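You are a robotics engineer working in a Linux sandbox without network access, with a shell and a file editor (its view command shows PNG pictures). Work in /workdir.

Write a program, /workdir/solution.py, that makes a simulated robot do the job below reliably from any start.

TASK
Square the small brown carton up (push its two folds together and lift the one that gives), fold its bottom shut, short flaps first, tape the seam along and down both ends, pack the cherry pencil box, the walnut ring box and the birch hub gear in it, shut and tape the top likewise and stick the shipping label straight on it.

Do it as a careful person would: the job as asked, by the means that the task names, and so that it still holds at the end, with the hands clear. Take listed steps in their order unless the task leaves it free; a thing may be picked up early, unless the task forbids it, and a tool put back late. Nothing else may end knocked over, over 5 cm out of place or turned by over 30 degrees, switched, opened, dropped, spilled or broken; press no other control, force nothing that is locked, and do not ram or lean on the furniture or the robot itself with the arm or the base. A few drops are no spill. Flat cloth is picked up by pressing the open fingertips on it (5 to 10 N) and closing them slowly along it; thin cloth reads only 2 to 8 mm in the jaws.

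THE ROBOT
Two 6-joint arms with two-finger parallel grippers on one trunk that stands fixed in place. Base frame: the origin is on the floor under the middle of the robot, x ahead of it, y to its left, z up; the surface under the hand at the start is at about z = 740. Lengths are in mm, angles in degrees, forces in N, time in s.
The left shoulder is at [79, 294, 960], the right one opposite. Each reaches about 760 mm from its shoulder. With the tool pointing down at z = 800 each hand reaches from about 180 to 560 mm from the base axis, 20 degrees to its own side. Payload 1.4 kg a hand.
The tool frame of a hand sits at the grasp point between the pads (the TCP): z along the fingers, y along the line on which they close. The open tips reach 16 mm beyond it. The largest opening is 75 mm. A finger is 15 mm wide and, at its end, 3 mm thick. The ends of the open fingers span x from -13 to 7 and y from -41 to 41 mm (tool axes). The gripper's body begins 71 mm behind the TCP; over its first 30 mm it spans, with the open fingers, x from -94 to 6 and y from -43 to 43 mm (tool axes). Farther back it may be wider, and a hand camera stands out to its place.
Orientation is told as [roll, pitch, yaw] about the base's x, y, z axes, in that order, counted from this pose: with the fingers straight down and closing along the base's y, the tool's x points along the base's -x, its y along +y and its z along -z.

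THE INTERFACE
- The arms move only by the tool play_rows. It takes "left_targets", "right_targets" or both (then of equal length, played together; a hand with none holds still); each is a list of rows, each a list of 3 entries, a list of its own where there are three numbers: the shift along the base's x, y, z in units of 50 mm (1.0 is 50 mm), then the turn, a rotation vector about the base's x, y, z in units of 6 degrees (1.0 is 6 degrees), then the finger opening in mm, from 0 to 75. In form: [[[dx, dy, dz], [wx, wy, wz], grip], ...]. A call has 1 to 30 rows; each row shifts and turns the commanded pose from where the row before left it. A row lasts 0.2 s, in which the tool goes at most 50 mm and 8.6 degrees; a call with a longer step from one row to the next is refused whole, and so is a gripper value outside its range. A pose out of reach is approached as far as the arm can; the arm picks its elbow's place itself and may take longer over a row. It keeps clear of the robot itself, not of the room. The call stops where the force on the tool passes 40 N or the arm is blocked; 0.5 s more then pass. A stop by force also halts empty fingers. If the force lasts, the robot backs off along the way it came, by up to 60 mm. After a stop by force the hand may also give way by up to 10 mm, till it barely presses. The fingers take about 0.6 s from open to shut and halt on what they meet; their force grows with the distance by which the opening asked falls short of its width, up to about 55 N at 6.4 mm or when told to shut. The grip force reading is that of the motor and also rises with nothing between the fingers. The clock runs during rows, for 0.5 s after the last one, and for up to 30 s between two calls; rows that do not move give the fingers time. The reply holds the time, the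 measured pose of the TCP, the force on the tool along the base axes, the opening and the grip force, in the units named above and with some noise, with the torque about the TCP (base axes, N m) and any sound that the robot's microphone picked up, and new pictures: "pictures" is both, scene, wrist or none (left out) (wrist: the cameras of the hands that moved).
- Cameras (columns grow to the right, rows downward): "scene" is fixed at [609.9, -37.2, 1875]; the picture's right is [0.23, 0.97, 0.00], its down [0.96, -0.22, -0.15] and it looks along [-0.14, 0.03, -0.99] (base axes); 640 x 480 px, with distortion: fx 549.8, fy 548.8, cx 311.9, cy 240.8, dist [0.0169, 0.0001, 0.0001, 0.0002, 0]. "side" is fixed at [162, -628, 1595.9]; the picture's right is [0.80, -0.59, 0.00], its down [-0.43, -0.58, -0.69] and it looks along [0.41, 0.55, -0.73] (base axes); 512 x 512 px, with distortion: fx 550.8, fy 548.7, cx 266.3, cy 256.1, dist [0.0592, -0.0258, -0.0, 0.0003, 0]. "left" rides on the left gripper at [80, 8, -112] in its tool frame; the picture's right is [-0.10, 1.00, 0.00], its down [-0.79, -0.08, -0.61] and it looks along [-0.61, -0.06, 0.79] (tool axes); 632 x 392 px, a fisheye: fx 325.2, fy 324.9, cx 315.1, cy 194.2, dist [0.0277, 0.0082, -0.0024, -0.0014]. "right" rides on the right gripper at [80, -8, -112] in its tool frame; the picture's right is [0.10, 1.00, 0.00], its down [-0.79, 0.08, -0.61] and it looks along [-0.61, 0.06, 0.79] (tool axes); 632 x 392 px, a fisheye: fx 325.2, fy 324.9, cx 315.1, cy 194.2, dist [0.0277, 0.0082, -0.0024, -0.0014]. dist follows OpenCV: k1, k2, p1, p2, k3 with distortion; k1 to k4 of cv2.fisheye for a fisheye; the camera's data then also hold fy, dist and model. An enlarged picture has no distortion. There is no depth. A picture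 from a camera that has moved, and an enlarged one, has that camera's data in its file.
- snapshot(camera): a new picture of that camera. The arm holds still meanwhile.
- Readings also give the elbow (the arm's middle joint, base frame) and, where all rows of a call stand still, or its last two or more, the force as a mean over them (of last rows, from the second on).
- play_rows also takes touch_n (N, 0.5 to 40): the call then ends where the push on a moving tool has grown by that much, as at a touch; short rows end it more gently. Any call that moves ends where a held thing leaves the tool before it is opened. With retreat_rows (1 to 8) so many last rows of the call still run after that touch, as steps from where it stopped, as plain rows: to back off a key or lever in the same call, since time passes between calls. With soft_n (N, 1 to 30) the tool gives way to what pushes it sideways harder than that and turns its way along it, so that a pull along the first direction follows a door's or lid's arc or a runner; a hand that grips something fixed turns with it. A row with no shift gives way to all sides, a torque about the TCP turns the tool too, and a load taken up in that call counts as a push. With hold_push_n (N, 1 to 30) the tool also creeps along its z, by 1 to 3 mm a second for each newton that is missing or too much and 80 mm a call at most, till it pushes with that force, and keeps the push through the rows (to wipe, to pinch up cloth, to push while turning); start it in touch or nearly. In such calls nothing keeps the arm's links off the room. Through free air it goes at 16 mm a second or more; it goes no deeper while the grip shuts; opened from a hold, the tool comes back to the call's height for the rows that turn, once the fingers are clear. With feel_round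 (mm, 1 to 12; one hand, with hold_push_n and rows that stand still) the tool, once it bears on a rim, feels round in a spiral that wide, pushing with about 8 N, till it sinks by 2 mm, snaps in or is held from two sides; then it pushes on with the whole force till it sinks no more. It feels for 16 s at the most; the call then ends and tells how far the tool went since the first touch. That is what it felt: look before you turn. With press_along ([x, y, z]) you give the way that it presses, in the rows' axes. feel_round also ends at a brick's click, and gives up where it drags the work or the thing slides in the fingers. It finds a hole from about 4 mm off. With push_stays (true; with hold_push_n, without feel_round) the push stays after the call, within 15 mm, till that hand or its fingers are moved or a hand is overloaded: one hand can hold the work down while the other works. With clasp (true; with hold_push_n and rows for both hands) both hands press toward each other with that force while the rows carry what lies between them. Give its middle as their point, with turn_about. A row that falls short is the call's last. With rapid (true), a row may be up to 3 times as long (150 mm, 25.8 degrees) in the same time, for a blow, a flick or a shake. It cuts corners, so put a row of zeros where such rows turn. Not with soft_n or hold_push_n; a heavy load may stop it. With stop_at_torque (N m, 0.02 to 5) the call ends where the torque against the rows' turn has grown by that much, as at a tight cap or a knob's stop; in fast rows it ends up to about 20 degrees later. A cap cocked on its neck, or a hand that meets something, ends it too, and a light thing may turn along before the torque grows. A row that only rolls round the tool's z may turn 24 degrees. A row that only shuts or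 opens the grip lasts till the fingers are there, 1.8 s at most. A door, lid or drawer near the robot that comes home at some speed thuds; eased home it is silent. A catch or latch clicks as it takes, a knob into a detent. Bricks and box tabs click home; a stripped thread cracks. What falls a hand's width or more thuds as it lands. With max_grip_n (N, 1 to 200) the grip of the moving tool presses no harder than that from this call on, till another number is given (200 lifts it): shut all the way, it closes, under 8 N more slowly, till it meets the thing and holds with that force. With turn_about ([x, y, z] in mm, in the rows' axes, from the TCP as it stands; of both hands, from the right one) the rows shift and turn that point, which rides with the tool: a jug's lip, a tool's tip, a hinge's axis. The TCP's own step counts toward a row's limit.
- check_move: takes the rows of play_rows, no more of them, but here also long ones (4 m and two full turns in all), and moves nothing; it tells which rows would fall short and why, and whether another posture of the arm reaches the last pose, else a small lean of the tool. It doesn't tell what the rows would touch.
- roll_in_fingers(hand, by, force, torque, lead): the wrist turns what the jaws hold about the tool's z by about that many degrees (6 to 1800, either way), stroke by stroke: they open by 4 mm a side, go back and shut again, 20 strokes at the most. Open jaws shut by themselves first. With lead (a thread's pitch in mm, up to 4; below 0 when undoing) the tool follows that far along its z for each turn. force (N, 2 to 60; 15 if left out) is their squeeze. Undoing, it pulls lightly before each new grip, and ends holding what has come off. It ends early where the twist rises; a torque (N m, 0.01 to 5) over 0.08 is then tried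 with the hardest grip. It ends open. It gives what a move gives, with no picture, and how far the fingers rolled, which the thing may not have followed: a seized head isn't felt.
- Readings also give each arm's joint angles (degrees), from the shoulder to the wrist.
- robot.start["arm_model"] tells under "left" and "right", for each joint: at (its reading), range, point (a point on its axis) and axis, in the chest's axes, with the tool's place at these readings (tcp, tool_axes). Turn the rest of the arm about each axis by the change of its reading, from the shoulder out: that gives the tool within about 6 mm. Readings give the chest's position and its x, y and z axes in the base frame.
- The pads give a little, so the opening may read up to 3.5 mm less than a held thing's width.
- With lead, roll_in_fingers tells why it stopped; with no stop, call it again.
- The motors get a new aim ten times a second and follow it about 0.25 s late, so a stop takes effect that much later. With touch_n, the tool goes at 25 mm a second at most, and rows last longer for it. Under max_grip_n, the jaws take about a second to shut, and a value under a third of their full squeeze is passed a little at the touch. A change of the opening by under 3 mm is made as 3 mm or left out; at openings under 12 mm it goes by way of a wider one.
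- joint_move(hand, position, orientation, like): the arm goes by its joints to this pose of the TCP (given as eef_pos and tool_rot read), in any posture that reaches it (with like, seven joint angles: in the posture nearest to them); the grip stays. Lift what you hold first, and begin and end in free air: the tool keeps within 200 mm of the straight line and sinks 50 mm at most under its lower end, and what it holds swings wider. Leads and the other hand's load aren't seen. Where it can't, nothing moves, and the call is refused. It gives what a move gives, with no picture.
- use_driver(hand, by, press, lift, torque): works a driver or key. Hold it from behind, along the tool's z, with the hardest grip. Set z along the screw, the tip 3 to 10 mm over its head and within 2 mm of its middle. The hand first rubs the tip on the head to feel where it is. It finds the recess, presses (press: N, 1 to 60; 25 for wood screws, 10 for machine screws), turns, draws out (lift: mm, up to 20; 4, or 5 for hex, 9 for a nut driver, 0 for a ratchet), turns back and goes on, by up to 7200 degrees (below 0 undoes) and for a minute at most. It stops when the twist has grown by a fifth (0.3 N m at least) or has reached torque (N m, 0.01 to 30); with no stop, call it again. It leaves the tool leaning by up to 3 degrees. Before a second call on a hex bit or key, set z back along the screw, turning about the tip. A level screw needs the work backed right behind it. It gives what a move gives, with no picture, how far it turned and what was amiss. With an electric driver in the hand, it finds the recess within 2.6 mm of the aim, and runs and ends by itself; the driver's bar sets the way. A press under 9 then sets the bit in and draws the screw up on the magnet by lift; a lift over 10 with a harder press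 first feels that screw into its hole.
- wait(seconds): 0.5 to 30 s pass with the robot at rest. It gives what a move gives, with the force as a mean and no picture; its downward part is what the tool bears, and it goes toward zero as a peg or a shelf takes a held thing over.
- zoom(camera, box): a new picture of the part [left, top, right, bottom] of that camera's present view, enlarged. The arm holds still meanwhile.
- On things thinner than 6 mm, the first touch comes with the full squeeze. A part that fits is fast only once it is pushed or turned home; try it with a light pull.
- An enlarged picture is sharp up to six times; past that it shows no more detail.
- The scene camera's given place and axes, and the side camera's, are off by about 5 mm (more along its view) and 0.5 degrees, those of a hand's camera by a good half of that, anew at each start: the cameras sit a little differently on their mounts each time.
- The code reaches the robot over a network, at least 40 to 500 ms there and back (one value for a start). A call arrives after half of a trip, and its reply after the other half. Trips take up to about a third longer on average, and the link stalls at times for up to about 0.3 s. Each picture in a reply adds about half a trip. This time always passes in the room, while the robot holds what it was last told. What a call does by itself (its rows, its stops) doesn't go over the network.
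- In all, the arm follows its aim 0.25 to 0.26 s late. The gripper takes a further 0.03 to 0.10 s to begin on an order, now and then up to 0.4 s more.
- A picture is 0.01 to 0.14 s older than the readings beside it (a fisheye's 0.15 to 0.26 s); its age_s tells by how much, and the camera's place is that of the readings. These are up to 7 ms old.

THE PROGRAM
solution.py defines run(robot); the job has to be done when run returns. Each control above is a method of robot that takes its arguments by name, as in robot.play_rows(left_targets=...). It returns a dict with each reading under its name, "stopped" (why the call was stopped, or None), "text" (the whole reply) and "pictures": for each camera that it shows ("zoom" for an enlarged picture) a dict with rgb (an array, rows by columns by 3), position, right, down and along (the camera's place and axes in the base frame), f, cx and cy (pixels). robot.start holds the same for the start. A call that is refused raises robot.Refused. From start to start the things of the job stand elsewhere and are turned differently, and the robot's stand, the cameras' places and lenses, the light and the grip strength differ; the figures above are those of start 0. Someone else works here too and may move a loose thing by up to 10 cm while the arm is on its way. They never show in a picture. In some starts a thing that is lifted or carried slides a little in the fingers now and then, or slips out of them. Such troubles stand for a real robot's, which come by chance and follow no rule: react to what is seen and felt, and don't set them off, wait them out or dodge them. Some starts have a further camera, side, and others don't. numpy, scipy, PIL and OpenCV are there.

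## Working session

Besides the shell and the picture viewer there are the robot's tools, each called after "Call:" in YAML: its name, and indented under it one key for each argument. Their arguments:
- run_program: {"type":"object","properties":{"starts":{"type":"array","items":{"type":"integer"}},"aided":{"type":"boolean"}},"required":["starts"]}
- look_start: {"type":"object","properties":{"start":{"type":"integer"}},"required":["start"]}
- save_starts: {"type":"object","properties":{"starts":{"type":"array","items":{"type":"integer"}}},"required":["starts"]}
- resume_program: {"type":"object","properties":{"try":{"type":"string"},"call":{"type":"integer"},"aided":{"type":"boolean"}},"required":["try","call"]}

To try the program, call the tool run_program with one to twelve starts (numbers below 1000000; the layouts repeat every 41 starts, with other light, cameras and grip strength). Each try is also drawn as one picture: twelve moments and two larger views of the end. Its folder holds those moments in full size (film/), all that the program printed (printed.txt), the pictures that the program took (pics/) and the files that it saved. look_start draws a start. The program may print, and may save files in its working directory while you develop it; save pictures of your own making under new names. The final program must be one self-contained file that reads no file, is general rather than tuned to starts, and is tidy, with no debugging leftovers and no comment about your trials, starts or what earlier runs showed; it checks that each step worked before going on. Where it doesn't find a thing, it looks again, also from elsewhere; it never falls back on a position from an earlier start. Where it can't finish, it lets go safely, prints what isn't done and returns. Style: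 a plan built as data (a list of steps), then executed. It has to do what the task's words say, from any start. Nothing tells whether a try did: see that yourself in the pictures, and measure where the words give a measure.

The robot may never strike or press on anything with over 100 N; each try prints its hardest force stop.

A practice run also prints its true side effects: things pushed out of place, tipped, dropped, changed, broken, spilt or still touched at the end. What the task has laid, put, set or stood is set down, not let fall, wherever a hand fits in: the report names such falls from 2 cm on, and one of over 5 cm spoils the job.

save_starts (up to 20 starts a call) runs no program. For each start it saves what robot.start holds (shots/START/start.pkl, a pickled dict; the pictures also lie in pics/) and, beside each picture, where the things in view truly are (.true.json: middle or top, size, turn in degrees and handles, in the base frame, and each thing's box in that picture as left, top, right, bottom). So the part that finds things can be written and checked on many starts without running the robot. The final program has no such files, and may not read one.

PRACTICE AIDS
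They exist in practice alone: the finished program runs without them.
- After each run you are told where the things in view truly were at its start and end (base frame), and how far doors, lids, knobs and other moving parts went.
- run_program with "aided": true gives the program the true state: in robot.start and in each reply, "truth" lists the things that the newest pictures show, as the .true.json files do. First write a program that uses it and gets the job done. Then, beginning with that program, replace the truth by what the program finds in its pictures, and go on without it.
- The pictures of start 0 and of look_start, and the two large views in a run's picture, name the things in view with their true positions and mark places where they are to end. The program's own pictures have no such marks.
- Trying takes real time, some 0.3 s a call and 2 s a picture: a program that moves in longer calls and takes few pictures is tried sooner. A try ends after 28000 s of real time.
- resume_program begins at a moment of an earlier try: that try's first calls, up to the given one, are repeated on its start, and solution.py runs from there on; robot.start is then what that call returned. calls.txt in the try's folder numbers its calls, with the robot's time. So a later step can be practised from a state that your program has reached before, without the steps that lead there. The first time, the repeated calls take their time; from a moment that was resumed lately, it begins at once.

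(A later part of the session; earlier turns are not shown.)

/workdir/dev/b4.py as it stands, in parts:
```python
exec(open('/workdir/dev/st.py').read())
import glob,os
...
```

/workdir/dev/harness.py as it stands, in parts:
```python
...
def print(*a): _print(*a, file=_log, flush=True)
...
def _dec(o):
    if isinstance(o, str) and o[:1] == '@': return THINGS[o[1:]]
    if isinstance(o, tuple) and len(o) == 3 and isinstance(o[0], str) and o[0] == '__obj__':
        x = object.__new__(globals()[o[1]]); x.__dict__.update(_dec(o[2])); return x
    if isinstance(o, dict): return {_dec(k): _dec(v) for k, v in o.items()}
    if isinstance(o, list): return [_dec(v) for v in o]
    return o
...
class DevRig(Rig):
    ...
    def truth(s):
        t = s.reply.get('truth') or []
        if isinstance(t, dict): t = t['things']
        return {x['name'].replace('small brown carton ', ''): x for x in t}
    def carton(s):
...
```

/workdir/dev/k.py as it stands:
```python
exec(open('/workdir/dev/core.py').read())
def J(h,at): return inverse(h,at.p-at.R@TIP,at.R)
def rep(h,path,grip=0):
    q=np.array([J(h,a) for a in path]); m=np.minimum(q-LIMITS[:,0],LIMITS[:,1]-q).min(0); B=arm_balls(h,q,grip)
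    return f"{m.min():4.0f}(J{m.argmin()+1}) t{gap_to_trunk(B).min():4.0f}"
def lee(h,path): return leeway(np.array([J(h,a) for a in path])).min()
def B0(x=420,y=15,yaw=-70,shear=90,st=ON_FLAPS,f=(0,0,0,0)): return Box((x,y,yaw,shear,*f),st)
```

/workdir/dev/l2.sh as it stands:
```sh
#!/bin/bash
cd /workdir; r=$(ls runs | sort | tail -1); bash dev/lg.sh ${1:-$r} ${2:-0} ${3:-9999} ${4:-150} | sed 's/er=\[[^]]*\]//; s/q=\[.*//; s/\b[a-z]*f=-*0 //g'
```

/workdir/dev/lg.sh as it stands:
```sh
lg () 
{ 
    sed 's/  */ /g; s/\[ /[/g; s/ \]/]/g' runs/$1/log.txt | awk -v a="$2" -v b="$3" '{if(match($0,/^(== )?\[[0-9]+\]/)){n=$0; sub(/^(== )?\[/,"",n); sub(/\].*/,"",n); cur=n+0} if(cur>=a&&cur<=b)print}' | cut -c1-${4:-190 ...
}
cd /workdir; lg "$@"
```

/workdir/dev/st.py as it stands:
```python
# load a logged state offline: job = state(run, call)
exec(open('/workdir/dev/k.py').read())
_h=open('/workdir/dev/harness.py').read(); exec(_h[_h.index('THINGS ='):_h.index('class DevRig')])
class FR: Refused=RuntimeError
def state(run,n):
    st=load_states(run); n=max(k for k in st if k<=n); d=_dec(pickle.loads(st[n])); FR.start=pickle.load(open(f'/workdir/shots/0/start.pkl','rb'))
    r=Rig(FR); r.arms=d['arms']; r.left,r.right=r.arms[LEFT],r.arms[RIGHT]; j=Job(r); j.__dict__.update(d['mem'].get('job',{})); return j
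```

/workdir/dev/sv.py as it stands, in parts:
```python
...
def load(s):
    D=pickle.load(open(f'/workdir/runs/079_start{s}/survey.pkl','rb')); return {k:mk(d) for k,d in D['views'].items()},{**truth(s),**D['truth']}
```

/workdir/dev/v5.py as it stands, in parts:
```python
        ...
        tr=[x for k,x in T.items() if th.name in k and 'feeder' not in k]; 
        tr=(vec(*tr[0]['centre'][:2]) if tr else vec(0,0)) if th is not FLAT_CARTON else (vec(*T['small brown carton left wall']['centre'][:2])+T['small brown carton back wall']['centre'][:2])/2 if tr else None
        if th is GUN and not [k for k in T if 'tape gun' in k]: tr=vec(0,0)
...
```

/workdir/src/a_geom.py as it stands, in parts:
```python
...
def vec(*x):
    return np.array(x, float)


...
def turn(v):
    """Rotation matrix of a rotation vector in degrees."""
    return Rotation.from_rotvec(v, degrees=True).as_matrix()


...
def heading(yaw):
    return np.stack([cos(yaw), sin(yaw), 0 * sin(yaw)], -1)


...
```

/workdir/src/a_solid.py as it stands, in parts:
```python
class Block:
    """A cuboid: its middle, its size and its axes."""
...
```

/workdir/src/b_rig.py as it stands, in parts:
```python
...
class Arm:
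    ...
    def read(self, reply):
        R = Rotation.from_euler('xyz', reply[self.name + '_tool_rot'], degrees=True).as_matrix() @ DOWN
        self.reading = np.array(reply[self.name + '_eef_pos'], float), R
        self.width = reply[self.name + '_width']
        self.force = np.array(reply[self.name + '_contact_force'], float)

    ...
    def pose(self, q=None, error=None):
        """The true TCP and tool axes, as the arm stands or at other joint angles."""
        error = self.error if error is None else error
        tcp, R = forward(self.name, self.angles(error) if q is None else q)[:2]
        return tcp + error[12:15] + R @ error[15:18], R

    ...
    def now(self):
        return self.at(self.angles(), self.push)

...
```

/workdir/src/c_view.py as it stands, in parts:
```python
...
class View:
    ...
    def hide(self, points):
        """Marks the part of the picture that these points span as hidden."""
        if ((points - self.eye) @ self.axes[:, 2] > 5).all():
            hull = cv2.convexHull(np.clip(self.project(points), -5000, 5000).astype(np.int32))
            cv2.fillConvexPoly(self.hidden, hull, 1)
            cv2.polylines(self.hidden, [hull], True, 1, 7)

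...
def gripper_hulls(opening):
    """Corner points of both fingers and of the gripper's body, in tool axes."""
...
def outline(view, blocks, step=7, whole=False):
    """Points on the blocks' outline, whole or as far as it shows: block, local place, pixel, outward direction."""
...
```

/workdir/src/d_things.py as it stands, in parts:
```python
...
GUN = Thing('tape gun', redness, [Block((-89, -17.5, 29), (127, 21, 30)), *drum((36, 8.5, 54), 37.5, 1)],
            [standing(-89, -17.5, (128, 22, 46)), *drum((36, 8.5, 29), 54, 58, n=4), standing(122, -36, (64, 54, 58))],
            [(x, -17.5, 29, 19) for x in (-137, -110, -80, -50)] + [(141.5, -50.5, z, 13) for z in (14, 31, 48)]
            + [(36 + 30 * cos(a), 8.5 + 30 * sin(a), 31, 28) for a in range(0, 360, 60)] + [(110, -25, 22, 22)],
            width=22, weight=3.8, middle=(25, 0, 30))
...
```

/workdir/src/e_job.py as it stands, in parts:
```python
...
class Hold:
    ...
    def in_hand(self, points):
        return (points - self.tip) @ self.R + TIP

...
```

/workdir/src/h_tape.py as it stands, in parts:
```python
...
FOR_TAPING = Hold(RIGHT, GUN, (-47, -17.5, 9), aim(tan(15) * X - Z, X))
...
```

```bash
cd /workdir; bash dev/l2.sh 092_start67 262 336 170 | grep -v heard | cut -c1-150 | grep -v "^ [lr] p" | sed 's/cnt=.*err/err/'
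```

```text
[263] 156 t=482.3
 C [375.0, -110.0, 866.0] yaw -40.0 tilt 90 bbf=-10 fbf=-2 lbf=166 rbf=99 ltf=-1 rtf=1 bw=93 lw=87 rw=87
[270] fit True [425.6 -50.3 -40.4 89 89.3 90 -0.9 -11] d=[-1.6 6.2 -0.3 5] err [0 1.2 0.5] -0.4
 C [375.0, -109.0, 866.0] yaw -40.0 tilt 90 bbf=-10 fbf=-1 lbf=96 rbf=96 btf=2 rtf=1 bw=93 lw=87 rw=87
[272] pinch t=497.2
[276] far t=506.3
 C [377.0, -110.0, 866.0] yaw -40.0 tilt 90 bbf=63 fbf=-2 lbf=90 rbf=89 btf=1 ltf=-1 bw=93 lw=87 rw=87
[281] fit True [429.5 -52.4 -39.9 88.8 89.6 88 -1.3 63.9] d=[3.9 -2.1 0.5 -0.2] err [2.2 -0.1 0.5] 0.1
 C [377.0, -110.0, 866.0] yaw -40.0 tilt 90 bbf=63 fbf=-2 lbf=90 rbf=89 btf=1 ltf=-1 bw=92 lw=88 rw=88
[284] skew 4.748571262205246 t=517.0
[287] fit True [431.5 -54.5 -39.6 89.3 90.1 88 -1.2 64.1] d=[2.1 -2.1 0.3 0.4] err [2 -0.8 0.5] 0.4
 C [380.0, -112.0, 866.0] yaw -40.0 tilt 90 bbf=64 fbf=-2 lbf=90 rbf=89 btf=1 ltf=-1 bw=92 lw=88 rw=88
[288] near 21.857142857142858 t=521.5
 C [383.0, -110.0, 866.0] yaw -39.0 tilt 90 bbf=64 fbf=13 lbf=90 rbf=89 btf=1 ftf=-1 ltf=-1 bw=92 lw=88 rw=88
[290] near 45.57142857142857 t=523.4
 C [389.0, -103.0, 866.0] yaw -37.0 tilt 90 bbf=58 fbf=17 lbf=90 rbf=89 btf=4 ftf=-1 ltf=-1 bw=92 lw=88 rw=88
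[292] near 93.0 t=526.2
 C [406.0, -88.0, 866.0] yaw -33.0 tilt 90 bbf=48 fbf=16 lbf=90 rbf=89 ftf=-3 ltf=-1 rtf=1 bw=92 lw=88 rw=88
Could not fold the bottom shut, short flaps first, and take the tape gun: the near flap does not give.
[311] fit True [440.5 -42 -39.5 87.8 88.7 82.3 6.4 36.7] d=[9 12.5 0.1 -1.4] err [0.7 0.9 0.5] -0.5
 C [389.0, -100.0, 866.0] yaw -39.0 tilt 90 bbf=36 fbf=6 lbf=90 rbf=88 bw=92 lw=88 rw=88
[315] fit True [440.5 -41.9 -39.5 88 88.8 81.8 6.1 34.8] d=[-0 0.1 0.1 0.1] err [0.8 0.8 0.5] -0.5
 C [389.0, -100.0, 866.0] yaw -39.0 tilt 90 bbf=36 fbf=6 lbf=90 rbf=88 btf=1 ltf=-1 bw=92 lw=88 rw=88
[317] pinch t=573.4
[318] far t=575.7
 C [390.0, -102.0, 866.0] yaw -40.0 tilt 90 bbf=62 fbf=-5 lbf=90 rbf=89 btf=1 ltf=-1 bw=92 lw=88 rw=88
[323] fit True [441.2 -43.6 -39.4 88.5 89 88 -4.4 63.2] d=[0.7 -1.7 0.1 0.5] err [1.1 0.6 -0.5] -0.4
 C [390.0, -102.0, 867.0] yaw -39.0 tilt 90 bbf=62 fbf=-5 lbf=90 rbf=89 btf=1 ltf=-1 bw=92 lw=88 rw=88
[326] skew 6.096651189967645 t=587.0
[329] fit True [443.9 -37.6 -37.5 89.1 89.8 88 -4.5 63.4] d=[2.7 5.9 1.8 0.7] err [2.4 -0.6 -0.5] 0.5
 C [394.0, -97.0, 867.0] yaw -38.0 tilt 90 bbf=63 fbf=-5 lbf=90 rbf=89 btf=1 ftf=-2 ltf=-1 bw=92 lw=88 rw=88
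[330] near 27.11094285013672 t=591.4
 C [401.0, -91.0, 866.0] yaw -36.0 tilt 90 bbf=63 fbf=-4 lbf=90 rbf=89 btf=3 ftf=-5 ltf=-1 bw=93 lw=87 rw=87
[332] near 49.07396190009115 t=593.3
 C [407.0, -89.0, 867.0] yaw -34.0 tilt 90 bbf=55 fbf=18 lbf=90 rbf=89 btf=3 ltf=-1 bw=92 lw=88 rw=88
[334] near 93.0 t=596.2
 C [420.0, -80.0, 867.0] yaw -32.0 tilt 90 bbf=47 fbf=16 lbf=90 rbf=88 ftf=-2 ltf=-1 rtf=1 bw=91 lw=89 rw=89
Could not fold the bottom shut, short flaps first, and take the tape gun: the near flap does not give.
```

```bash
cd /workdir; for s in 43 50 56 41 53 66 42 48 59 67 76; do echo "## $s"; grep -A9 "^== .* 11 tape" runs/092_start$s/log.txt | cut -c1-130 | grep -v "^==" | grep -E "beyond|wall|heard" | head -4 ; done; ls runs/092_start43/v* runs/092_start50/v*
```

```text
## 43
   beyond 2.3295253883444604 [-1.1 2.5 2.2]
[357] wall [125.3 -0.2 -11.3] er [-0.6 0.1 0.3] F [5.9 0 -8.6]
## 50
   beyond 3.6160179903943237 [0.8 7.2 5.5]
[374] wall [126.4 3.1 -4.3] er [0.4 -0.2 0.1] F [5.4 -0.2 -7.7]
## 56
   [270] >> ['heard: rip']
   beyond 2.264948389641941 [-1.3 1.9 -2.7]
   [272] >> ['heard: rip']
[273] wall [124.9 -2.2 -11.7] er [-1.1 0.4 -0] F [5.9 -0.9 -7.8]
## 41
   [342] >> ['heard: rip']
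   beyond 1.025254979918242 [1.3 3.2 3.5]
   [344] >> ['heard: rip']
[345] wall [124.8 -2.8 -7] er [-0.4 0.2 -0.6] F [4.9 0.4 -7.4]
## 53
   beyond 2.3190557723596634 [1 4.8 -1.5]
   [296] >> ['heard: rip, rip']
[297] wall [126.4 2.7 -9.5] er [0.1 0.2 -0] F [5.8 0.2 -7.7]
   [302] >> ['heard: rip']
## 66
   beyond 4.1481840936223655 [-2.6 3.2 -4.4]
   [329] >> ['heard: rip, rip']
[330] wall [125 0.4 -11.8] er [-0.5 0.1 -0.1] F [6.6 0 -7.9]
   [335] >> ['heard: rip']
## 42
   beyond 4.289151178863919 [-2.6 4.1 0.9]
   [338] >> ['heard: rip, rip']
[339] wall [125.2 -0.8 -9.3] er [-0.3 0.2 -0.4] F [5.7 0.2 -7.4]
   [344] >> ['heard: rip']
## 48
   [345] >> ['heard: rip']
   beyond -1.6234216587599046 [3.2 1.3 -1.6]
   [347] >> ['heard: rip']
[348] wall [125.7 -1.3 -12.7] er [-0.7 0.4 -0.2] F [6.1 0.6 -7.2]
## 59
   [283] >> ['heard: rip']
   beyond 0.968284396817946 [-1.5 -0.3 -0.5]
   [285] >> ['heard: rip']
[286] wall [125.3 -3.3 -10.5] er [-0.6 0.2 -0.5] F [6.4 -0.4 -8]
## 67
   [442] >> ['heard: rip']
   beyond 0.913766790672077 [0.5 2.3 7.7]
   [444] >> ['heard: rip']
[445] wall [125 -2.4 -13.3] er [-0.5 -0.1 -0.2] F [4.8 -0.1 -8.3]
## 76
   [339] >> ['heard: rip']
   beyond 2.386359779637704 [1.3 5.5 7.8]
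   [341] >> ['heard: rip']
[342] wall [125.1 2.9 -3.1] er [0.8 -0.6 0.5] F [5.8 0.5 -6.7]
runs/092_start43/v358_wall.pkl
runs/092_start43/v358_wall.png
runs/092_start50/v375_wall.pkl
runs/092_start50/v375_wall.png
```

```bash
cd /workdir; python3 - <<'E'
import cv2,numpy as np,glob
fs=['runs/092_start43/v358_wall.png','runs/092_start50/v375_wall.png',glob.glob('runs/092_start56/v27*_wall.png')[0],glob.glob('runs/092_start59/v28*_wall.png')[0]]
im=[cv2.resize(cv2.imread(f),(600,600)) for f in fs]
cv2.imwrite('dev/t.png',np.vstack([np.hstack(im[:2]),np.hstack(im[2:])]))
E
```

```text
(no output)
```

View /workdir/dev/t.png

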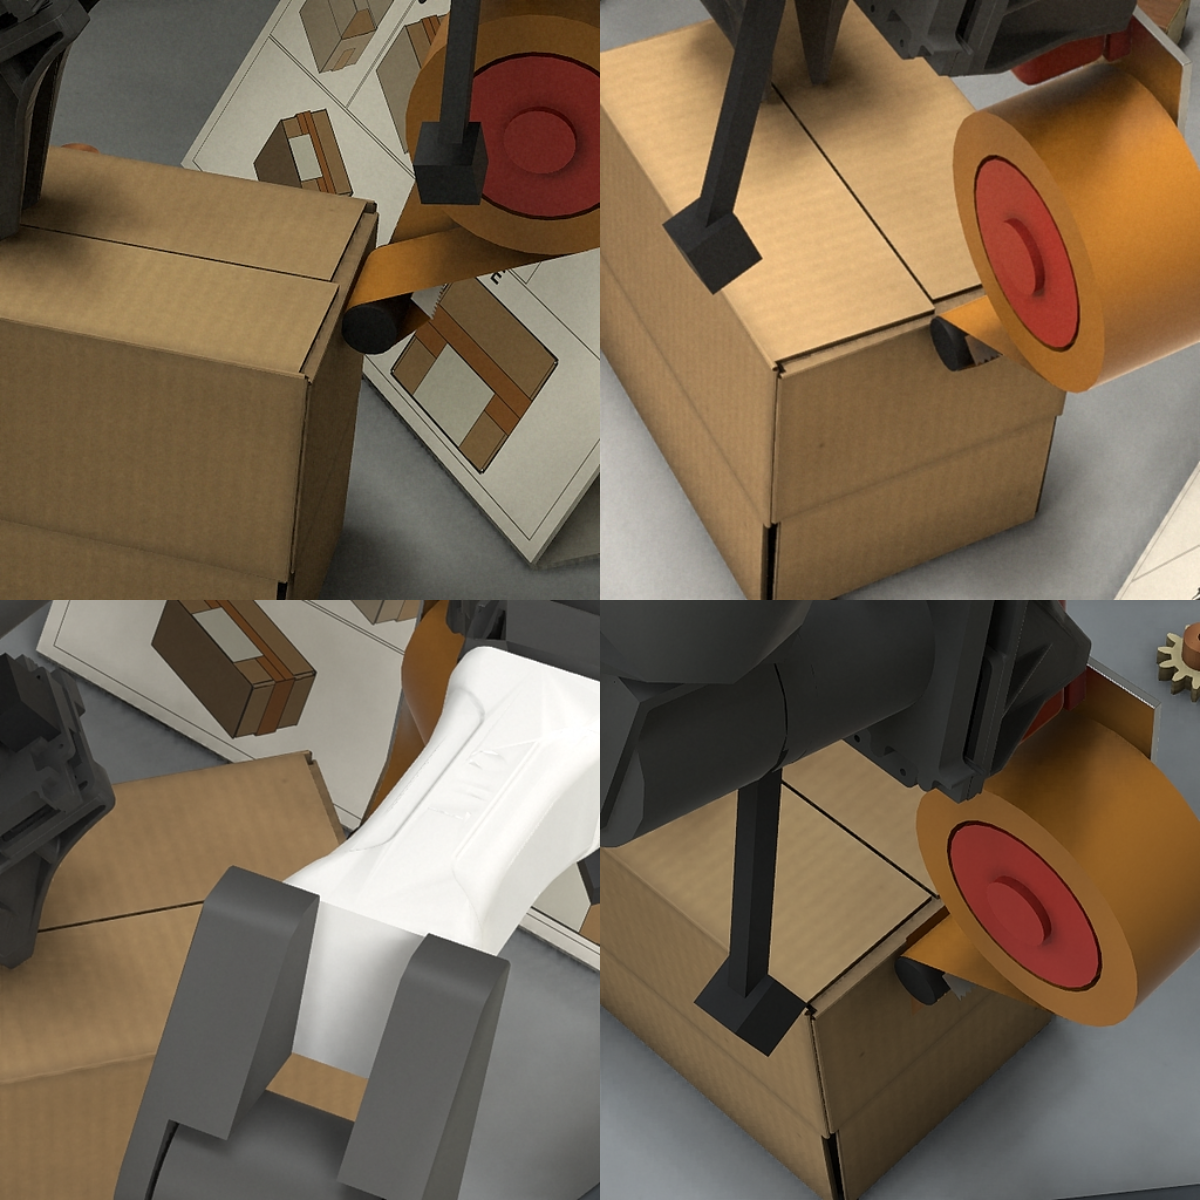

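```bash
cd /workdir; python3 - <<'E'
import pickle,glob,json
exec(open('/workdir/dev/st.py').read())
for f in sorted(glob.glob('runs/092_*/v*_wall.pkl')):
    d=pickle.load(open(f,'rb')); t=d['truth']; t=t['things'] if isinstance(t,dict) else t
    T={x['name'].replace('small brown carton ',''):x for x in t}
    g=T.get('tape gun'); c=T.get('small brown carton')
    if f.endswith('358_wall.pkl'): print(g); print(c); print([k for k in T])
    a=_dec(d['arms'])['right']; R=a.now.R@FOR_TAPING.R.T
    print(f[9:], g and (g['centre'],g['yaw'],g.get('tilt')), c and (c['centre'],c['yaw'],c.get('tilt')), T.get('left wall',{}).get('now'), 'believed roller axis', np.round(R[:,2],3).tolist(), round(np.degrees(np.arctan2(R[1,2],R[0,2]))%180-90,1))
E
```

```text
start41/v346_wall.pkl None ([403.0, -142.0, 866.0], -38.0, 90) 88.0 believed roller axis [-0.631, -0.775, 0.007] -39.2
start42/v340_wall.pkl None ([399.0, -110.0, 866.0], -30.0, 90) 90.2 believed roller axis [-0.505, -0.863, 0.006] -30.4
None
{'name': 'small brown carton', 'centre': [399.0, -86.0, 866.0], 'size': [220.0, 101.0, 4.0], 'yaw': -36.0, 'tilt': 90, 'foot_top_z': [816.0, 917.0]}
['small brown carton', 'cherry pencil box', 'inside', 'walnut ring box', 'birch hub gear', 'shipping label', 'left bottom flap', 'front bottom flap', 'back bottom flap', 'red tape gun', 'left wall', 'back wall', 'right bottom flap', 'left top flap', 'right wall', 'front top flap']
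start43/v358_wall.pkl None ([399.0, -86.0, 866.0], -36.0, 90) 91.6 believed roller axis [-0.589, -0.808, 0.01] -36.1
start48/v349_wall.pkl None ([385.0, -105.0, 866.0], -39.0, 90) 88.2 believed roller axis [-0.634, -0.773, 0.011] -39.4
start50/v375_wall.pkl None ([381.0, -128.0, 866.0], -37.0, 90) 91.9 believed roller axis [-0.595, -0.803, -0.007] -36.5
start53/v298_wall.pkl None ([369.0, -123.0, 866.0], -40.0, 90) 90.8 believed roller axis [-0.643, -0.766, -0.002] -40.0
start56/v274_wall.pkl None ([378.0, -95.0, 866.0], -44.0, 90) 89.4 believed roller axis [-0.688, -0.725, 0.02] -43.5
start56/v577_wall.pkl None ([488.0, 6.0, 792.0], -41.0, 90) 89.3 believed roller axis [-0.651, -0.759, 0.009] -40.6
start59/v287_wall.pkl None ([390.0, -115.0, 866.0], -37.0, 90) 89.2 believed roller axis [-0.616, -0.788, 0.01] -38.0
start66/v331_wall.pkl None ([374.0, -110.0, 866.0], -45.0, 90) 90.3 believed roller axis [-0.696, -0.718, 0.009] -44.1
start66/v640_wall.pkl None ([484.0, 7.0, 792.0], -40.0, 90) 90.2 believed roller axis [-0.643, -0.766, -0.001] -40.0
start67/v446_wall.pkl None ([419.0, -102.0, 866.0], -35.0, 90) 87.9 believed roller axis [-0.574, -0.819, 0.008] -35.0
start76/v343_wall.pkl None ([396.0, -120.0, 866.0], -37.0, 90) 90.1 believed roller axis [-0.614, -0.789, -0.014] -37.9
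```

```bash
cd /workdir; python3 - <<'E'
import pickle,glob,json
exec(open('/workdir/dev/st.py').read())
for f in sorted(glob.glob('runs/09*/v*_wall.pkl'))+sorted(glob.glob('runs/08*/v*_wall.pkl')):
    d=pickle.load(open(f,'rb')); t=d['truth']
    if not t: continue
    t=t['things'] if isinstance(t,dict) else t
    T={x['name'].replace('small brown carton ',''):x for x in t}
    g=T.get('red tape gun'); c=T.get('small brown carton')
    if f.endswith('358_wall.pkl'): print(g)
    if not g or not c: continue
    a=_dec(d['arms'])['right']; R=a.now.R@FOR_TAPING.R.T
    u=heading(c['yaw']); w=heading(c['yaw']+90)
    print(f[5:], (np.array(g['centre'])-c['centre'])@np.c_[u,w,Z], g['yaw'],g.get('tilt'), c['yaw'], T.get('left wall',{}).get('now'))
E
```

```text
091_start35/v373_wall.pkl [176.   73.5 189. ] -33.0 90 -41.0 89.5
091_start5/v310_wall.pkl [174.8  79.3 185. ] 5.0 91 -42.0 90.3
091_start5/v626_wall.pkl [174.4 -75.6 183. ] 31.0 91 -40.0 90.1
092_start41/v346_wall.pkl [179.4  74.2 189. ] 43.0 90 -38.0 88.0
092_start42/v340_wall.pkl [175.4  78.2 182. ] 58.0 94 -30.0 90.2
{'name': 'red tape gun', 'centre': [588.0, -121.0, 1047.0], 'size': [307.0, 125.0, 58.0], 'yaw': 53.0, 'tilt': 93, 'foot_top_z': [892.0, 1202.0], 'handles': [[571.0, -115.0, 1141.0]]}
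092_start43/v358_wall.pkl [173.5  82.8 181. ] 53.0 93 -36.0 91.6
092_start48/v349_wall.pkl [179.6  78.5 184. ] 6.0 90 -39.0 88.2
092_start50/v375_wall.pkl [171.6  83.  191. ] 45.0 96 -37.0 91.9
092_start53/v298_wall.pkl [173.6  85.6 183. ] -43.0 90 -40.0 90.8
092_start56/v274_wall.pkl [176.1  82.5 182. ] -155.0 90 -44.0 89.4
092_start56/v577_wall.pkl [175.6 -73.9 182. ] -18.0 90 -41.0 89.3
092_start59/v287_wall.pkl [176.4  71.6 181. ] -55.0 90 -37.0 89.2
092_start66/v331_wall.pkl [173.9  80.6 182. ] -14.0 90 -45.0 90.3
092_start66/v640_wall.pkl [173.  -75.5 188. ] 5.0 91 -40.0 90.2
092_start67/v446_wall.pkl [177.7  79.2 182. ] -25.0 90 -35.0 87.9
092_start76/v343_wall.pkl [174.   79.8 185. ] 30.0 92 -37.0 90.1
082_start18/v254_wall.pkl [178.1  75.7 180. ] 80.0 90 -38.0 88.0
082_start22/v369_wall.pkl [177.9  80.6 187. ] -23.0 90 -35.0 87.9
082_start36/v432_wall.pkl [175.1  71.4 183. ] -41.0 90 -41.0 89.8
082_start9/v498_wall.pkl [175.3  76.1 186. ] 16.0 91 -38.0 89.4
```

```bash
cd /workdir; cat src/c_view.py src/d_things.py src/a_solid.py
```

```text
# ----------------------------------------------------------------------------- pictures

class View:
    """A picture and its camera."""

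    def __init__(self, picture):
        self.rgb = np.asarray(picture['rgb'], np.float32)
        self.eye = np.array(picture['position'], float)
        self.axes = np.c_[picture['right'], picture['down'], picture['along']]
        self.f, self.centre = vec(picture['f'], picture.get('fy', picture['f'])), vec(picture['cx'], picture['cy'])
        self.fisheye = picture.get('model') == 'fisheye'
        self.dist = np.array(picture.get('dist', np.zeros(5)), float)
        self.size = vec(*self.rgb.shape[1::-1])
        self.hidden = np.zeros(self.rgb.shape[:2], np.uint8)
        self.images = {}

    def image(self, kind):
        if kind not in self.images:
            self.images[kind] = kind(self.rgb)
        return self.images[kind]

    def moved(self, shift, spin):
        view = copy.copy(self)
        view.eye, view.axes = self.eye + shift, turn(spin) @ self.axes
        return view

    def bend(self, r):
        k = self.dist
        if self.fisheye:
            r = np.arctan(r)
            return r * (1 + r ** 2 * (k[0] + r ** 2 * (k[1] + r ** 2 * (k[2] + r ** 2 * k[3]))))
        return r * (1 + r ** 2 * k[0] + np.minimum(r, 1) ** 4 * k[1])

    def project(self, points):
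        p = (points - self.eye) @ self.axes
        flat = p[..., :2] / np.maximum(p[..., 2:], 1e-3)
        r = norm(flat)[..., None] + 1e-9
        return self.centre + self.f * flat * self.bend(r) / r

    def rays(self, pixels):
        bent = (pixels - self.centre) / self.f
        table = tan(np.linspace(0, 80, 400))
        r = norm(bent)[..., None] + 1e-9
        flat = bent * np.interp(r, self.bend(table), table) / r
        return unit(np.concatenate([flat, np.ones_like(r)], -1)) @ self.axes.T

    def on_level(self, pixels, z):
        rays = self.rays(pixels)
        return self.eye + rays * (z - self.eye[2]) / rays[..., 2:]

    def hide(self, points):
        """Marks the part of the picture that these points span as hidden."""
        if ((points - self.eye) @ self.axes[:, 2] > 5).all():
            hull = cv2.convexHull(np.clip(self.project(points), -5000, 5000).astype(np.int32))
            cv2.fillConvexPoly(self.hidden, hull, 1)
            cv2.polylines(self.hidden, [hull], True, 1, 7)

    def hide_balls(self, balls):
        ring = np.array([heading(a) for a in range(0, 360, 30)]) @ self.axes.T
        for ball in balls:
            self.hide(ball[:3] + ball[3] * ring)

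    def without(self, blocks):
        view = copy.copy(self)
        view.hidden = self.hidden.copy()
        for block in blocks:
            view.hide(block.corners())
        return view

    def shows(self, pixels, border=4):
        inside = ((pixels > border) & (pixels < self.size - border)).all(-1)
        return inside & (sample(self.hidden, pixels) == 0)


def gripper_hulls(opening):
    """Corner points of both fingers and of the gripper's body, in tool axes."""
    finger = np.array([(x, y + opening / 2, z) for z, xs, ys in ((16, (-10, 4), (0, 3)), (-15, (-22, 5), (0, 13)),
                                                                 (-55, (-60, 7), (0, 28)), (-71, (-60, 7), (0, 28)))
                       for x in xs for y in ys])
    body = np.array([(x, y, z) for x in (-60, 8) for y in (-46, -15, 15, 46) for z in (-66, -110)], float)
    return finger, finger * (1, -1, 1), body


def sample(image, pixels):
    flat = pixels.reshape(-1, 2)
    values = ndimage.map_coordinates(image, flat.T[::-1], order=1, mode='nearest')
    return values.reshape(pixels.shape[:-1])


def warmth(rgb):
    """How brown each pixel is: about 0 for the grey table and the robot, 1 for card and wood."""
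    rgb = cv2.GaussianBlur(rgb, (0, 0), 0.7)
    tint = (rgb[..., 0] - rgb[..., 2]) / (rgb.sum(-1) + 25)
    grey = np.percentile(tint[rgb.sum(-1) > 120], 15)
    return np.clip((tint - grey - 0.03) / 0.16, 0, 1)


def faint_warmth(rgb):
    return np.minimum(2.2 * warmth(rgb), 1)


def redness(rgb):
    rgb = cv2.GaussianBlur(rgb, (0, 0), 0.7)
    return np.clip((rgb @ vec(1, -2, 1) / (rgb.sum(-1) + 25) - 0.06) / 0.22, 0, 1)


def lightness(rgb):
    """Paper against darker things, with the print taken out."""
    return np.log(cv2.morphologyEx(cv2.GaussianBlur(rgb.mean(-1), (0, 0), 0.7), cv2.MORPH_CLOSE, np.ones((5, 5))) + 5) / 0.3


def coolness(rgb):
    """The grey table against the walls, the floor and the next table."""
    rgb = cv2.GaussianBlur(rgb, (0, 0), 1)
    return (rgb[..., 2] - rgb[..., 1]) / (rgb.sum(-1) + 25) / 0.04


def paleness(rgb):
    """Paper against the table and darker things, with the print taken out."""
    light = cv2.morphologyEx(cv2.GaussianBlur(rgb.min(-1), (0, 0), 0.7), cv2.MORPH_CLOSE, np.ones((5, 5)))
    return np.clip(light / np.percentile(light, 99.7) * 2.2 - 1.1, 0, 1)


def outline(view, blocks, step=7, whole=False):
    """Points on the blocks' outline, whole or as far as it shows: block, local place, pixel, outward direction."""
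    which, local, pixels, outward = [], [], [], []
    for i, block in enumerate(blocks):
        eye = (view.eye - block.c) @ block.axes / block.half
        for k, a, b in itertools.product(range(3), (-1, 1), (-1, 1)):
            if (a * eye[k - 1] > 1) == (b * eye[k - 2] > 1):
                continue
            n = int(min(2 * block.half[k] * view.f[0] / norm(view.eye - block.c) / step, 30))
            if n == 0:
                continue
            edge = np.roll(np.c_[np.linspace(-1, 1, n + 2)[1:-1], np.full(n, b), np.full(n, a)], k, 1)
            px = view.project(block.points(edge))
            across = unit(view.project(block.points(edge) + block.axes[:, k]) - px + 1e-12) @ [[0, 1], [-1, 0]]
            inner = view.project(block.points(edge * np.roll([1, 0.99, 0.99], k)))
            across *= np.sign(((px - inner) * across).sum(-1, keepdims=True))
            which, local, pixels, outward = which + [i] * n, local + [edge], pixels + [px], outward + [across]
    if not which:
        return np.zeros(0, int), np.zeros((0, 3)), np.zeros((0, 2)), np.zeros((0, 2))
    which, local, pixels, outward = np.array(which), np.vstack(local), np.vstack(pixels), np.vstack(outward)
    free = view.shows(pixels) | whole
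    for reach in (1.5, 4):
        rays = view.rays(pixels + reach * outward)
        for block in blocks:
            free &= np.isinf(block.depth(view.eye, rays))
    return which[free], local[free], pixels[free], outward[free]


def located(blocks, which, local):
    c, half, axes = (np.array([getattr(b, name) for b in blocks])[which] for name in ('c', 'half', 'axes'))
    return c + (axes @ (local * half)[..., None])[..., 0]


def edges_near(image, pixels, outward, reach):
    """For each point, how far outward the image steps down most within its reach, and by how much."""
    steps = np.arange(-1, 1.001, 0.5 / (reach.max(initial=0) + 4)) * (reach.max(initial=0) + 4)
    profile = sample(image, pixels[:, None] + steps[:, None] * outward[:, None])
    drop = ndimage.correlate1d(profile, np.r_[1, 2, 3, 3, 3, 2, 0, -2, -3, -3, -3, -2, -1] / 14, mode='nearest')
    far = np.abs(steps) / (reach[:, None] + 3)
    best = np.clip(np.where(far < 1, drop * (1 - 0.4 * far ** 2), -1).argmax(1), 1, len(steps) - 2)
    before, peak, after = (drop[np.arange(len(best)), best + k] for k in (-1, 0, 1))
    return steps[best] + 0.5 * np.clip((after - before) / (4 * peak - 2 * before - 2 * after + 1e-6), -1, 1), peak


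def search(views, model, guesses, shifts, kind=warmth, step=8):
    """How well the best of the guesses does, each shifted over the table (its first two numbers), and that one."""
    best = -1, guesses[0]
    for guess in guesses:
        blocks, total, count = model(guess), np.zeros(len(shifts)), 5
        for view in views:
            which, local, _, outward = outline(view, blocks, np.interp(step, (5, 8), (4.5, 12)), whole=True)
            points, across = located(blocks, which, local) + shifts[:, None], 0.8 * step * outward @ view.axes[:, :2].T
            inner, outer = view.project(points - across), view.project(points + across)
            drop = np.clip(sample(view.image(kind), inner) - sample(view.image(kind), outer), -1, 1)
            total, count = total + np.where(view.shows(inner) & view.shows(outer), drop, 0.3).sum(1), count + len(which)
        if total.max() / count > best[0]:
            best = total.max() / count, np.r_[guess[:2] + shifts[total.argmax(), :2], guess[2:]]
    return best


def fit(views, model, guess, spread, sway, kind=warmth):
    """Moves a model's outline onto the edges in the views, whose cameras may move as sway allows.

    The unknowns are counted in standard deviations. Returns them, their covariance, and for each view
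    how many points of the outline it shows and how many of those lie on an edge."""
    n = len(guess)

    def scene(s):
        moves = (sway @ s[n:]).reshape(-1, 6)
        return model(guess + spread * s[:n]), [view.moved(move[:3], move[3:]) for view, move in zip(views, moves)]

    def shifts(s):
        blocks, moved = scene(s)
        return np.concatenate([((view.project(located(blocks, *m[:2])) - m[2]) * m[3]).sum(-1)
                               for view, m in zip(moved, marks)])

    s = np.zeros(n + sway.shape[1])
    for wide in (1.5, 1, 0.5, 0.25, 0.1, 0):
        blocks, moved = scene(s)
        marks = [outline(view, blocks) for view in moved]
        cuts = np.cumsum([len(m[0]) for m in marks])[:-1]
        J = np.stack([shifts(s + d) / 0.01 for d in 0.01 * np.eye(len(s))], -1)
        blur = np.hypot(0.7, 0.7 * np.concatenate([view.f[0] / norm(located(blocks, *m[:2]) - view.eye)
                                                   for view, m in zip(moved, marks)]))
        reach = np.clip(wide * norm(J), 2 * blur, 40)
        found = [edges_near(view.image(kind), m[2], m[3], r) for view, m, r in zip(views, marks, np.split(reach, cuts))]
        offset, strength = (np.concatenate(f) for f in zip(*found))
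        step = np.zeros(len(s))
        for scale in np.geomspace(reach, np.maximum(1.5 * blur, reach / 4), 6):
            weight = np.clip(2.5 * strength - 0.4, 0, 1) / (1 + ((J @ step - offset) / scale) ** 2) ** 2 / (5 * blur ** 2)
            H = J.T @ (weight[:, None] * J) + np.eye(len(s))
            step = np.linalg.solve(H, J.T @ (weight * offset) - s)
        s = s + step
    on_edge = np.split((strength > 0.25) & (np.abs(J @ step - offset) < 2.2 * blur), cuts)
    return s, np.linalg.inv(H), np.array([(len(e), e.sum()) for e in on_edge])


class Eyes:
    """Takes pictures, finds things in them, and learns on the way how the cameras and the arms are off."""

    PART = {'scene': slice(0, 6), LEFT: slice(6, 27), RIGHT: slice(27, 48)}

    def __init__(self, rig):
        self.rig, self.scene_error = rig, np.zeros(6)
        self.doubt = linalg.block_diag(np.diag(vec(4, 4, 7, 0.4, 0.4, 0.4) ** 2), rig.left.doubt(), rig.right.doubt())
        self.scene = View(rig.robot.start['pictures']['scene'])

    @property
    def error(self):
        return np.r_[self.scene_error, self.rig.left.error, self.rig.right.error]

    def forget(self, hand):
        """The passing joint offsets do not outlast a long move."""
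        passing = self.PART[hand].start + np.arange(6, 12)
        self.doubt[passing], self.doubt[:, passing] = 0, 0
        self.doubt[passing, passing] = Arm.DOUBT[6:12] ** 2
        self.rig.arms[hand].believe(self.rig.arms[hand].error * (np.arange(21) // 6 != 1))

    def look(self, camera='scene', around=None, size=None):
        """A new view; that of the scene camera may be enlarged to show so many millimetres around a point."""
        self.rig.rest()
        if around is None:
            view = View(self.rig.call('snapshot', camera=camera)['pictures'][camera])
        else:
            whole = self.scene
            half = min(size / 2 * whole.f[0] / norm(around - whole.eye), whole.size[1] / 2) * whole.size / whole.size[1]
            middle = np.clip(whole.project(around), half, whole.size - half)
            box = [int(v) for v in (*(middle - half), *(middle + half))]
            view = View(self.rig.call('zoom', camera=camera, box=box)['pictures']['zoom'])

        def placement(error):
            if camera == 'scene':
                return view.eye + error[:3], turn(error[3:6]) @ view.axes
            arm, error = self.rig.arms[camera], error[self.PART[camera]]
            (tcp, R), (read_tcp, read_R) = arm.pose(error=error), arm.reading
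            return tcp + R @ read_R.T @ (view.eye - read_tcp), R @ turn(error[18:]) @ read_R.T @ view.axes

        eye, axes = placement(self.error)
        nudged = [placement(self.error + d) for d in 0.01 * np.eye(48)]
        view.response = np.array([np.r_[e - eye, turn_of(a @ axes.T)] for e, a in nudged]).T / 0.01
        view.eye, view.axes, view.error = eye, axes, self.error
        for hand, arm in self.rig.arms.items():
            tcp, R = arm.pose()
            if hand == camera:
                for hull in gripper_hulls(arm.width):
                    view.hide(tcp + hull @ R.T)
            else:
                view.hide_balls(arm_balls(hand, arm.angles(), arm.width) + (0, 0, 0, 4))
            if arm.cargo is not None:
                view.hide_balls(placed(arm.cargo, tcp, R))
        return view.without([PLATFORM, HEAD])

    def updated(self, view):
        move = view.response @ (self.error - view.error)
        return view.moved(move[:3], move[3:])

    def locate(self, views, model, guesses, spread, least=0.55, **options):
        """The model's numbers that fit the views best, or None where they do not show it."""
        spread, n = np.array(spread, float), len(spread)
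        root = np.linalg.cholesky(self.doubt + 1e-9 * np.eye(48))
        U, S, Vt = np.linalg.svd(np.vstack([view.response for view in views]) @ root, full_matrices=False)
        views = [self.updated(view) for view in views]
        fits = [(guess, *fit(views, model, guess, spread, U * S, **options)) for guess in np.array(guesses, float)]
        guess, s, covariance, counts = max(fits, key=lambda f: f[3].sum(0) @ (-0.5, 1) - f[1] @ f[1] / 2)
        shown, on_edge = counts.T
        self.last = s, covariance, counts
        if on_edge.sum() < max(12, least * shown.sum()):
            return None
        if (on_edge >= (least - 0.1) * shown - 5).all() and norm(s[n:]) < 3 + len(s[n:]) ** 0.5:
            basis = root @ Vt.T
            self.learn(basis @ s[n:], basis @ (np.eye(len(S)) - covariance[n:, n:]) @ basis.T)
        return guess + spread * s[:n]

    def learn(self, change, gain):
        error = self.error + change
        self.scene_error, self.doubt = error[:6], self.doubt - gain
        for hand, arm in self.rig.arms.items():
            arm.believe(error[self.PART[hand]])

    def touched(self, hand, level, point=TIP, doubt=1.2):
        """Learns from a touch that this point of the tool is at this height."""
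        def height(error):
            tcp, R = self.rig.arms[hand].pose(error=error[self.PART[hand]])
            return (tcp + R @ point)[2]

        self.rig.rest()
        miss = level - height(self.error)
        slope = np.array([height(self.error + d) - height(self.error) for d in 0.01 * np.eye(48)]) / 0.01
        along, variance = self.doubt @ slope, slope @ self.doubt @ slope + doubt ** 2
        if abs(miss) < 4 * variance ** 0.5 + 3:
            self.learn(along * miss / variance, np.outer(along, along) / variance)
        return miss

    def vantage(self, hand, target, blocks, sights=(), distance=(290, 430), height=(35, 85)):
        """Joint angles near the present ones from which the hand's camera sees the target from a new side."""
        random, n = np.random.default_rng(len(sights)), 6000
        rise = random.uniform(*height, (n, 1))
        sight = cos(rise) * heading(random.uniform(-180, 180, n)) - sin(rise) * Z
        R = aim(sight, random.normal(size=(n, 3))) @ turn(24 * Y)
        q = inverse(hand, target - random.uniform(*distance, (n, 1)) * sight - R @ vec(80, 8 * SIDE[hand], -112), R)
        cost = np.abs((q - self.rig.arms[hand].q) * RATES).max(1) + np.where(leeway(q) < 8, np.inf, 0)
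        for other in sights:
            cost += 4 * np.maximum(35 - np.degrees(np.arccos(np.clip(sight @ other, -1, 1))), 0)
        best = np.argsort(cost)[:min(300, np.isfinite(cost).sum())]
        free = best[self.rig.gap(hand, q[best], 75, blocks) > 40]
        if not len(free):
            raise Fault(f'the {hand} hand finds no place to look from')
        return q[free[0]], sight[free[0]]

# ----------------------------------------------------------------------------- the other things

class Thing:
    """Something that lies on the table at a place (x, y, yaw). All else is given in its own axes: the blocks
    whose outline shows in a kind of image, the blocks and balls that cover it, and how wide it is in the jaws."""

    def __init__(self, name, kind, shape, bulk=None, balls=None, width=0, weight=0, middle=(0, 0, 0), period=360, sketch=None):
        self.name, self.kind, self.shape, self.bulk, self.balls = name, kind, shape, bulk or shape, np.array(balls)
        self.width, self.weight, self.middle, self.period = width, weight, vec(*middle), period
        self.sketch = sketch or shape
        self.span = 2 * max(norm(block.c[:2]) + norm(block.half[:2]) for block in self.shape)

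    def model(self, place):
        return set_down(self.shape, *place)

    def rough(self, place):
        return set_down(self.sketch, *place)

    def blocks(self, place):
        return set_down(self.bulk, *place)

    def cover(self, place):
        return laid(self.balls, place)


def laid(balls, places):
    places = np.asarray(places, float)
    return placed(balls, places * LEVEL + TABLE * Z, turn(places[..., 2:] * Z))


def standing(x, y, size):
    return Block((x, y, size[2] / 2), size)


GUN = Thing('tape gun', redness, [Block((-89, -17.5, 29), (127, 21, 30)), *drum((36, 8.5, 54), 37.5, 1)],
            [standing(-89, -17.5, (128, 22, 46)), *drum((36, 8.5, 29), 54, 58, n=4), standing(122, -36, (64, 54, 58))],
            [(x, -17.5, 29, 19) for x in (-137, -110, -80, -50)] + [(141.5, -50.5, z, 13) for z in (14, 31, 48)]
            + [(36 + 30 * cos(a), 8.5 + 30 * sin(a), 31, 28) for a in range(0, 360, 60)] + [(110, -25, 22, 22)],
            width=22, weight=3.8, middle=(25, 0, 30))
PENCIL_BOX = Thing('pencil box', warmth, [standing(0, 0, (150, 48, 34))],
                   balls=[(x, 0, 17, 29) for x in range(-54, 55, 27)], width=48, weight=1, middle=(0, 0, 17), period=180)
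RING_BOX = Thing('ring box', warmth, [standing(0, 0, (52, 52, 40))],
                 balls=[(0, 0, 20, 38)], width=52, weight=0.5, middle=(0, 0, 20), period=90)
GEAR = Thing('hub gear', faint_warmth, [Block((0, 0, 6), (54, 4.5, 12), turn(a * Z)) for a in range(0, 180, 30)]
             + drum((0, 0, 6), 19, 12, n=4) + drum((0, 0, 14), 12.5, 28, n=4), drum((0, 0, 14), 28, 28, n=4),
             balls=[(0, 0, 10, 29)], width=53, weight=0.2, middle=(0, 0, 8), period=30, sketch=drum((0, 0, 8), 24, 16, n=3))
LABEL = Thing('label', paleness, [Block((0, 0, 75), (114, 76, 0.4))], [standing(28, 0, (120, 122, 74)), standing(-44, 0, (28, 76, 76))])
FLAT_CARTON = Thing('carton', warmth, [standing(0, 0, (373, 253, 8))], period=180,
                    balls=[(182.5 * x / 6, 122.5 * y / 4, 4, 4) for x in range(-6, 7) for y in range(-4, 5) if abs(x) == 6 or abs(y) == 4])
PLACARD = Thing('placard', lightness, [Block((-21, 0, 130), (1, 421, 300), turn(30 * Y))],
                [Block((x, 0, 130), (4, 424, 304), turn(lean * Y)) for x, lean in ((-21, 30), (76, -10))] + [standing(3, 0, (198, 424, 10))])
TABLE_TOP = Thing('table', coolness, [Block((0, 0, 0), (700, 1200, 0.2))])
WALLS = [standing(0, 700, (3000, 200, 1500)), standing(450, 0, (200, 3000, 1500))]
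ITEMS = PENCIL_BOX, RING_BOX, GEAR


class Block:
    """A cuboid: its middle, its size and its axes."""

    def __init__(self, c, size, axes=np.eye(3)):
        self.c, self.half, self.axes = np.asarray(c, float), np.asarray(size, float) / 2, axes

    def points(self, local):
        """Base-frame points from coordinates that run from -1 to 1."""
        return self.c + (local * self.half) @ self.axes.T

    def corners(self):
        return self.points(np.array(list(itertools.product((-1, 1), repeat=3))))

    def gap(self, balls):
        return gap_to_box(balls, -self.half, self.half, self.c, self.axes)

    def depth(self, eye, rays):
        """How far along each ray the block begins; infinite where the ray misses it."""
        with np.errstate(divide='ignore', invalid='ignore'):
            ends = (np.array([-self.half, self.half])[:, None] - (eye - self.c) @ self.axes) / (rays @ self.axes)
        near, far = ends.min(0).max(-1), ends.max(0).min(-1)
        return np.where((near < far) & (far > 0), near, np.inf)


def lying(x, y, yaw, size, foot=TABLE):
    return Block((x, y, foot + size[2] / 2), size, turn(yaw * Z))


def drum(c, radius, height, axes=np.eye(3), n=6):
    """An upright cylinder, as blocks that cross at its axis."""
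    size = 2 * radius * vec(cos(90 / n), sin(90 / n), 0) * 1.02 + height * Z
    return [Block(c, size, axes @ turn(180 * k / n * Z)) for k in range(n)]


def set_down(blocks, x, y, yaw):
    """Blocks that are given in a thing's own axes, for that thing lying on the table."""
    axes = turn(yaw * Z)
    return [Block(vec(x, y, TABLE) + axes @ b.c, 2 * b.half, axes @ b.axes) for b in blocks]


def grid(reach, step):
    """Shifts over the table."""
    line = np.arange(-(reach // step), reach // step + 1) * step
    return np.array([(x, y, 0) for x in line for y in line], float)


PLATFORM, HEAD = Block((41.5, 0, 820), (243, 880, 60)), Block((-25, 0, 1530), (90, 190, 60))
```

```bash
cd /workdir; ls runs/092_start50/pics | tail -12; ls runs/*/v*right*.png | tail -20; ls runs/*/v*grip* runs/*/v*gun* 2>/dev/null | tail
```

```text
384_right.json
384_right.png
388_zoom.json
388_zoom.png
389_right.json
389_right.png
392_zoom.json
392_zoom.png
393_right.json
393_right.png
412_zoom.json
412_zoom.png
runs/005_start0/v023_gun.pkl
runs/005_start0/v023_gun.png
runs/005_start0/v024_gun.pkl
runs/005_start0/v024_gun.png
runs/021_start22/v005_grip.pkl
runs/021_start22/v005_grip.png
runs/049_start22/v146_gun.pkl
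runs/049_start22/v146_gun.png
runs/061_start22/v159_gun.pkl
runs/061_start22/v159_gun.pngls: cannot access 'runs/*/v*right*.png': No such file or directory
```

```bash
cd /workdir; python3 - <<'E'
import pickle,glob
exec(open('/workdir/dev/st.py').read())
d=_dec(pickle.load(open('runs/092_start43/t341.pkl','rb')))
v=object.__new__(View); v.__dict__.update(d['views'][1]); im=v.rgb[:,:,::-1].copy()
a=d['arms']['right']; tcp,R=a.pose()
im2=im.copy()
h=FOR_TAPING
def held(blocks,rot=0):
    out=[]
    for b in blocks:
        G=turn(rot*Y); c=vec(-50,0,27)+G@(b.c-vec(-50,0,27))
        out.append(Block(tcp+R@h.in_hand(c),2*b.half,R@h.R.T@G@b.axes))
    return out
v.hidden[:]=0
for hull in gripper_hulls(22): v.hide(tcp+hull@R.T)
im2[v.hidden>0]//=3
for rot,col in ((0,(0,255,0)),(6,(255,255,0))):
    for p in outline(v,held(GUN.shape,rot))[2]: cv2.circle(im2,tuple(int(c) for c in p),1,col,-1)
cv2.imwrite('dev/t.png',np.hstack([im,im2]))
E
```

```text
(no output)
```

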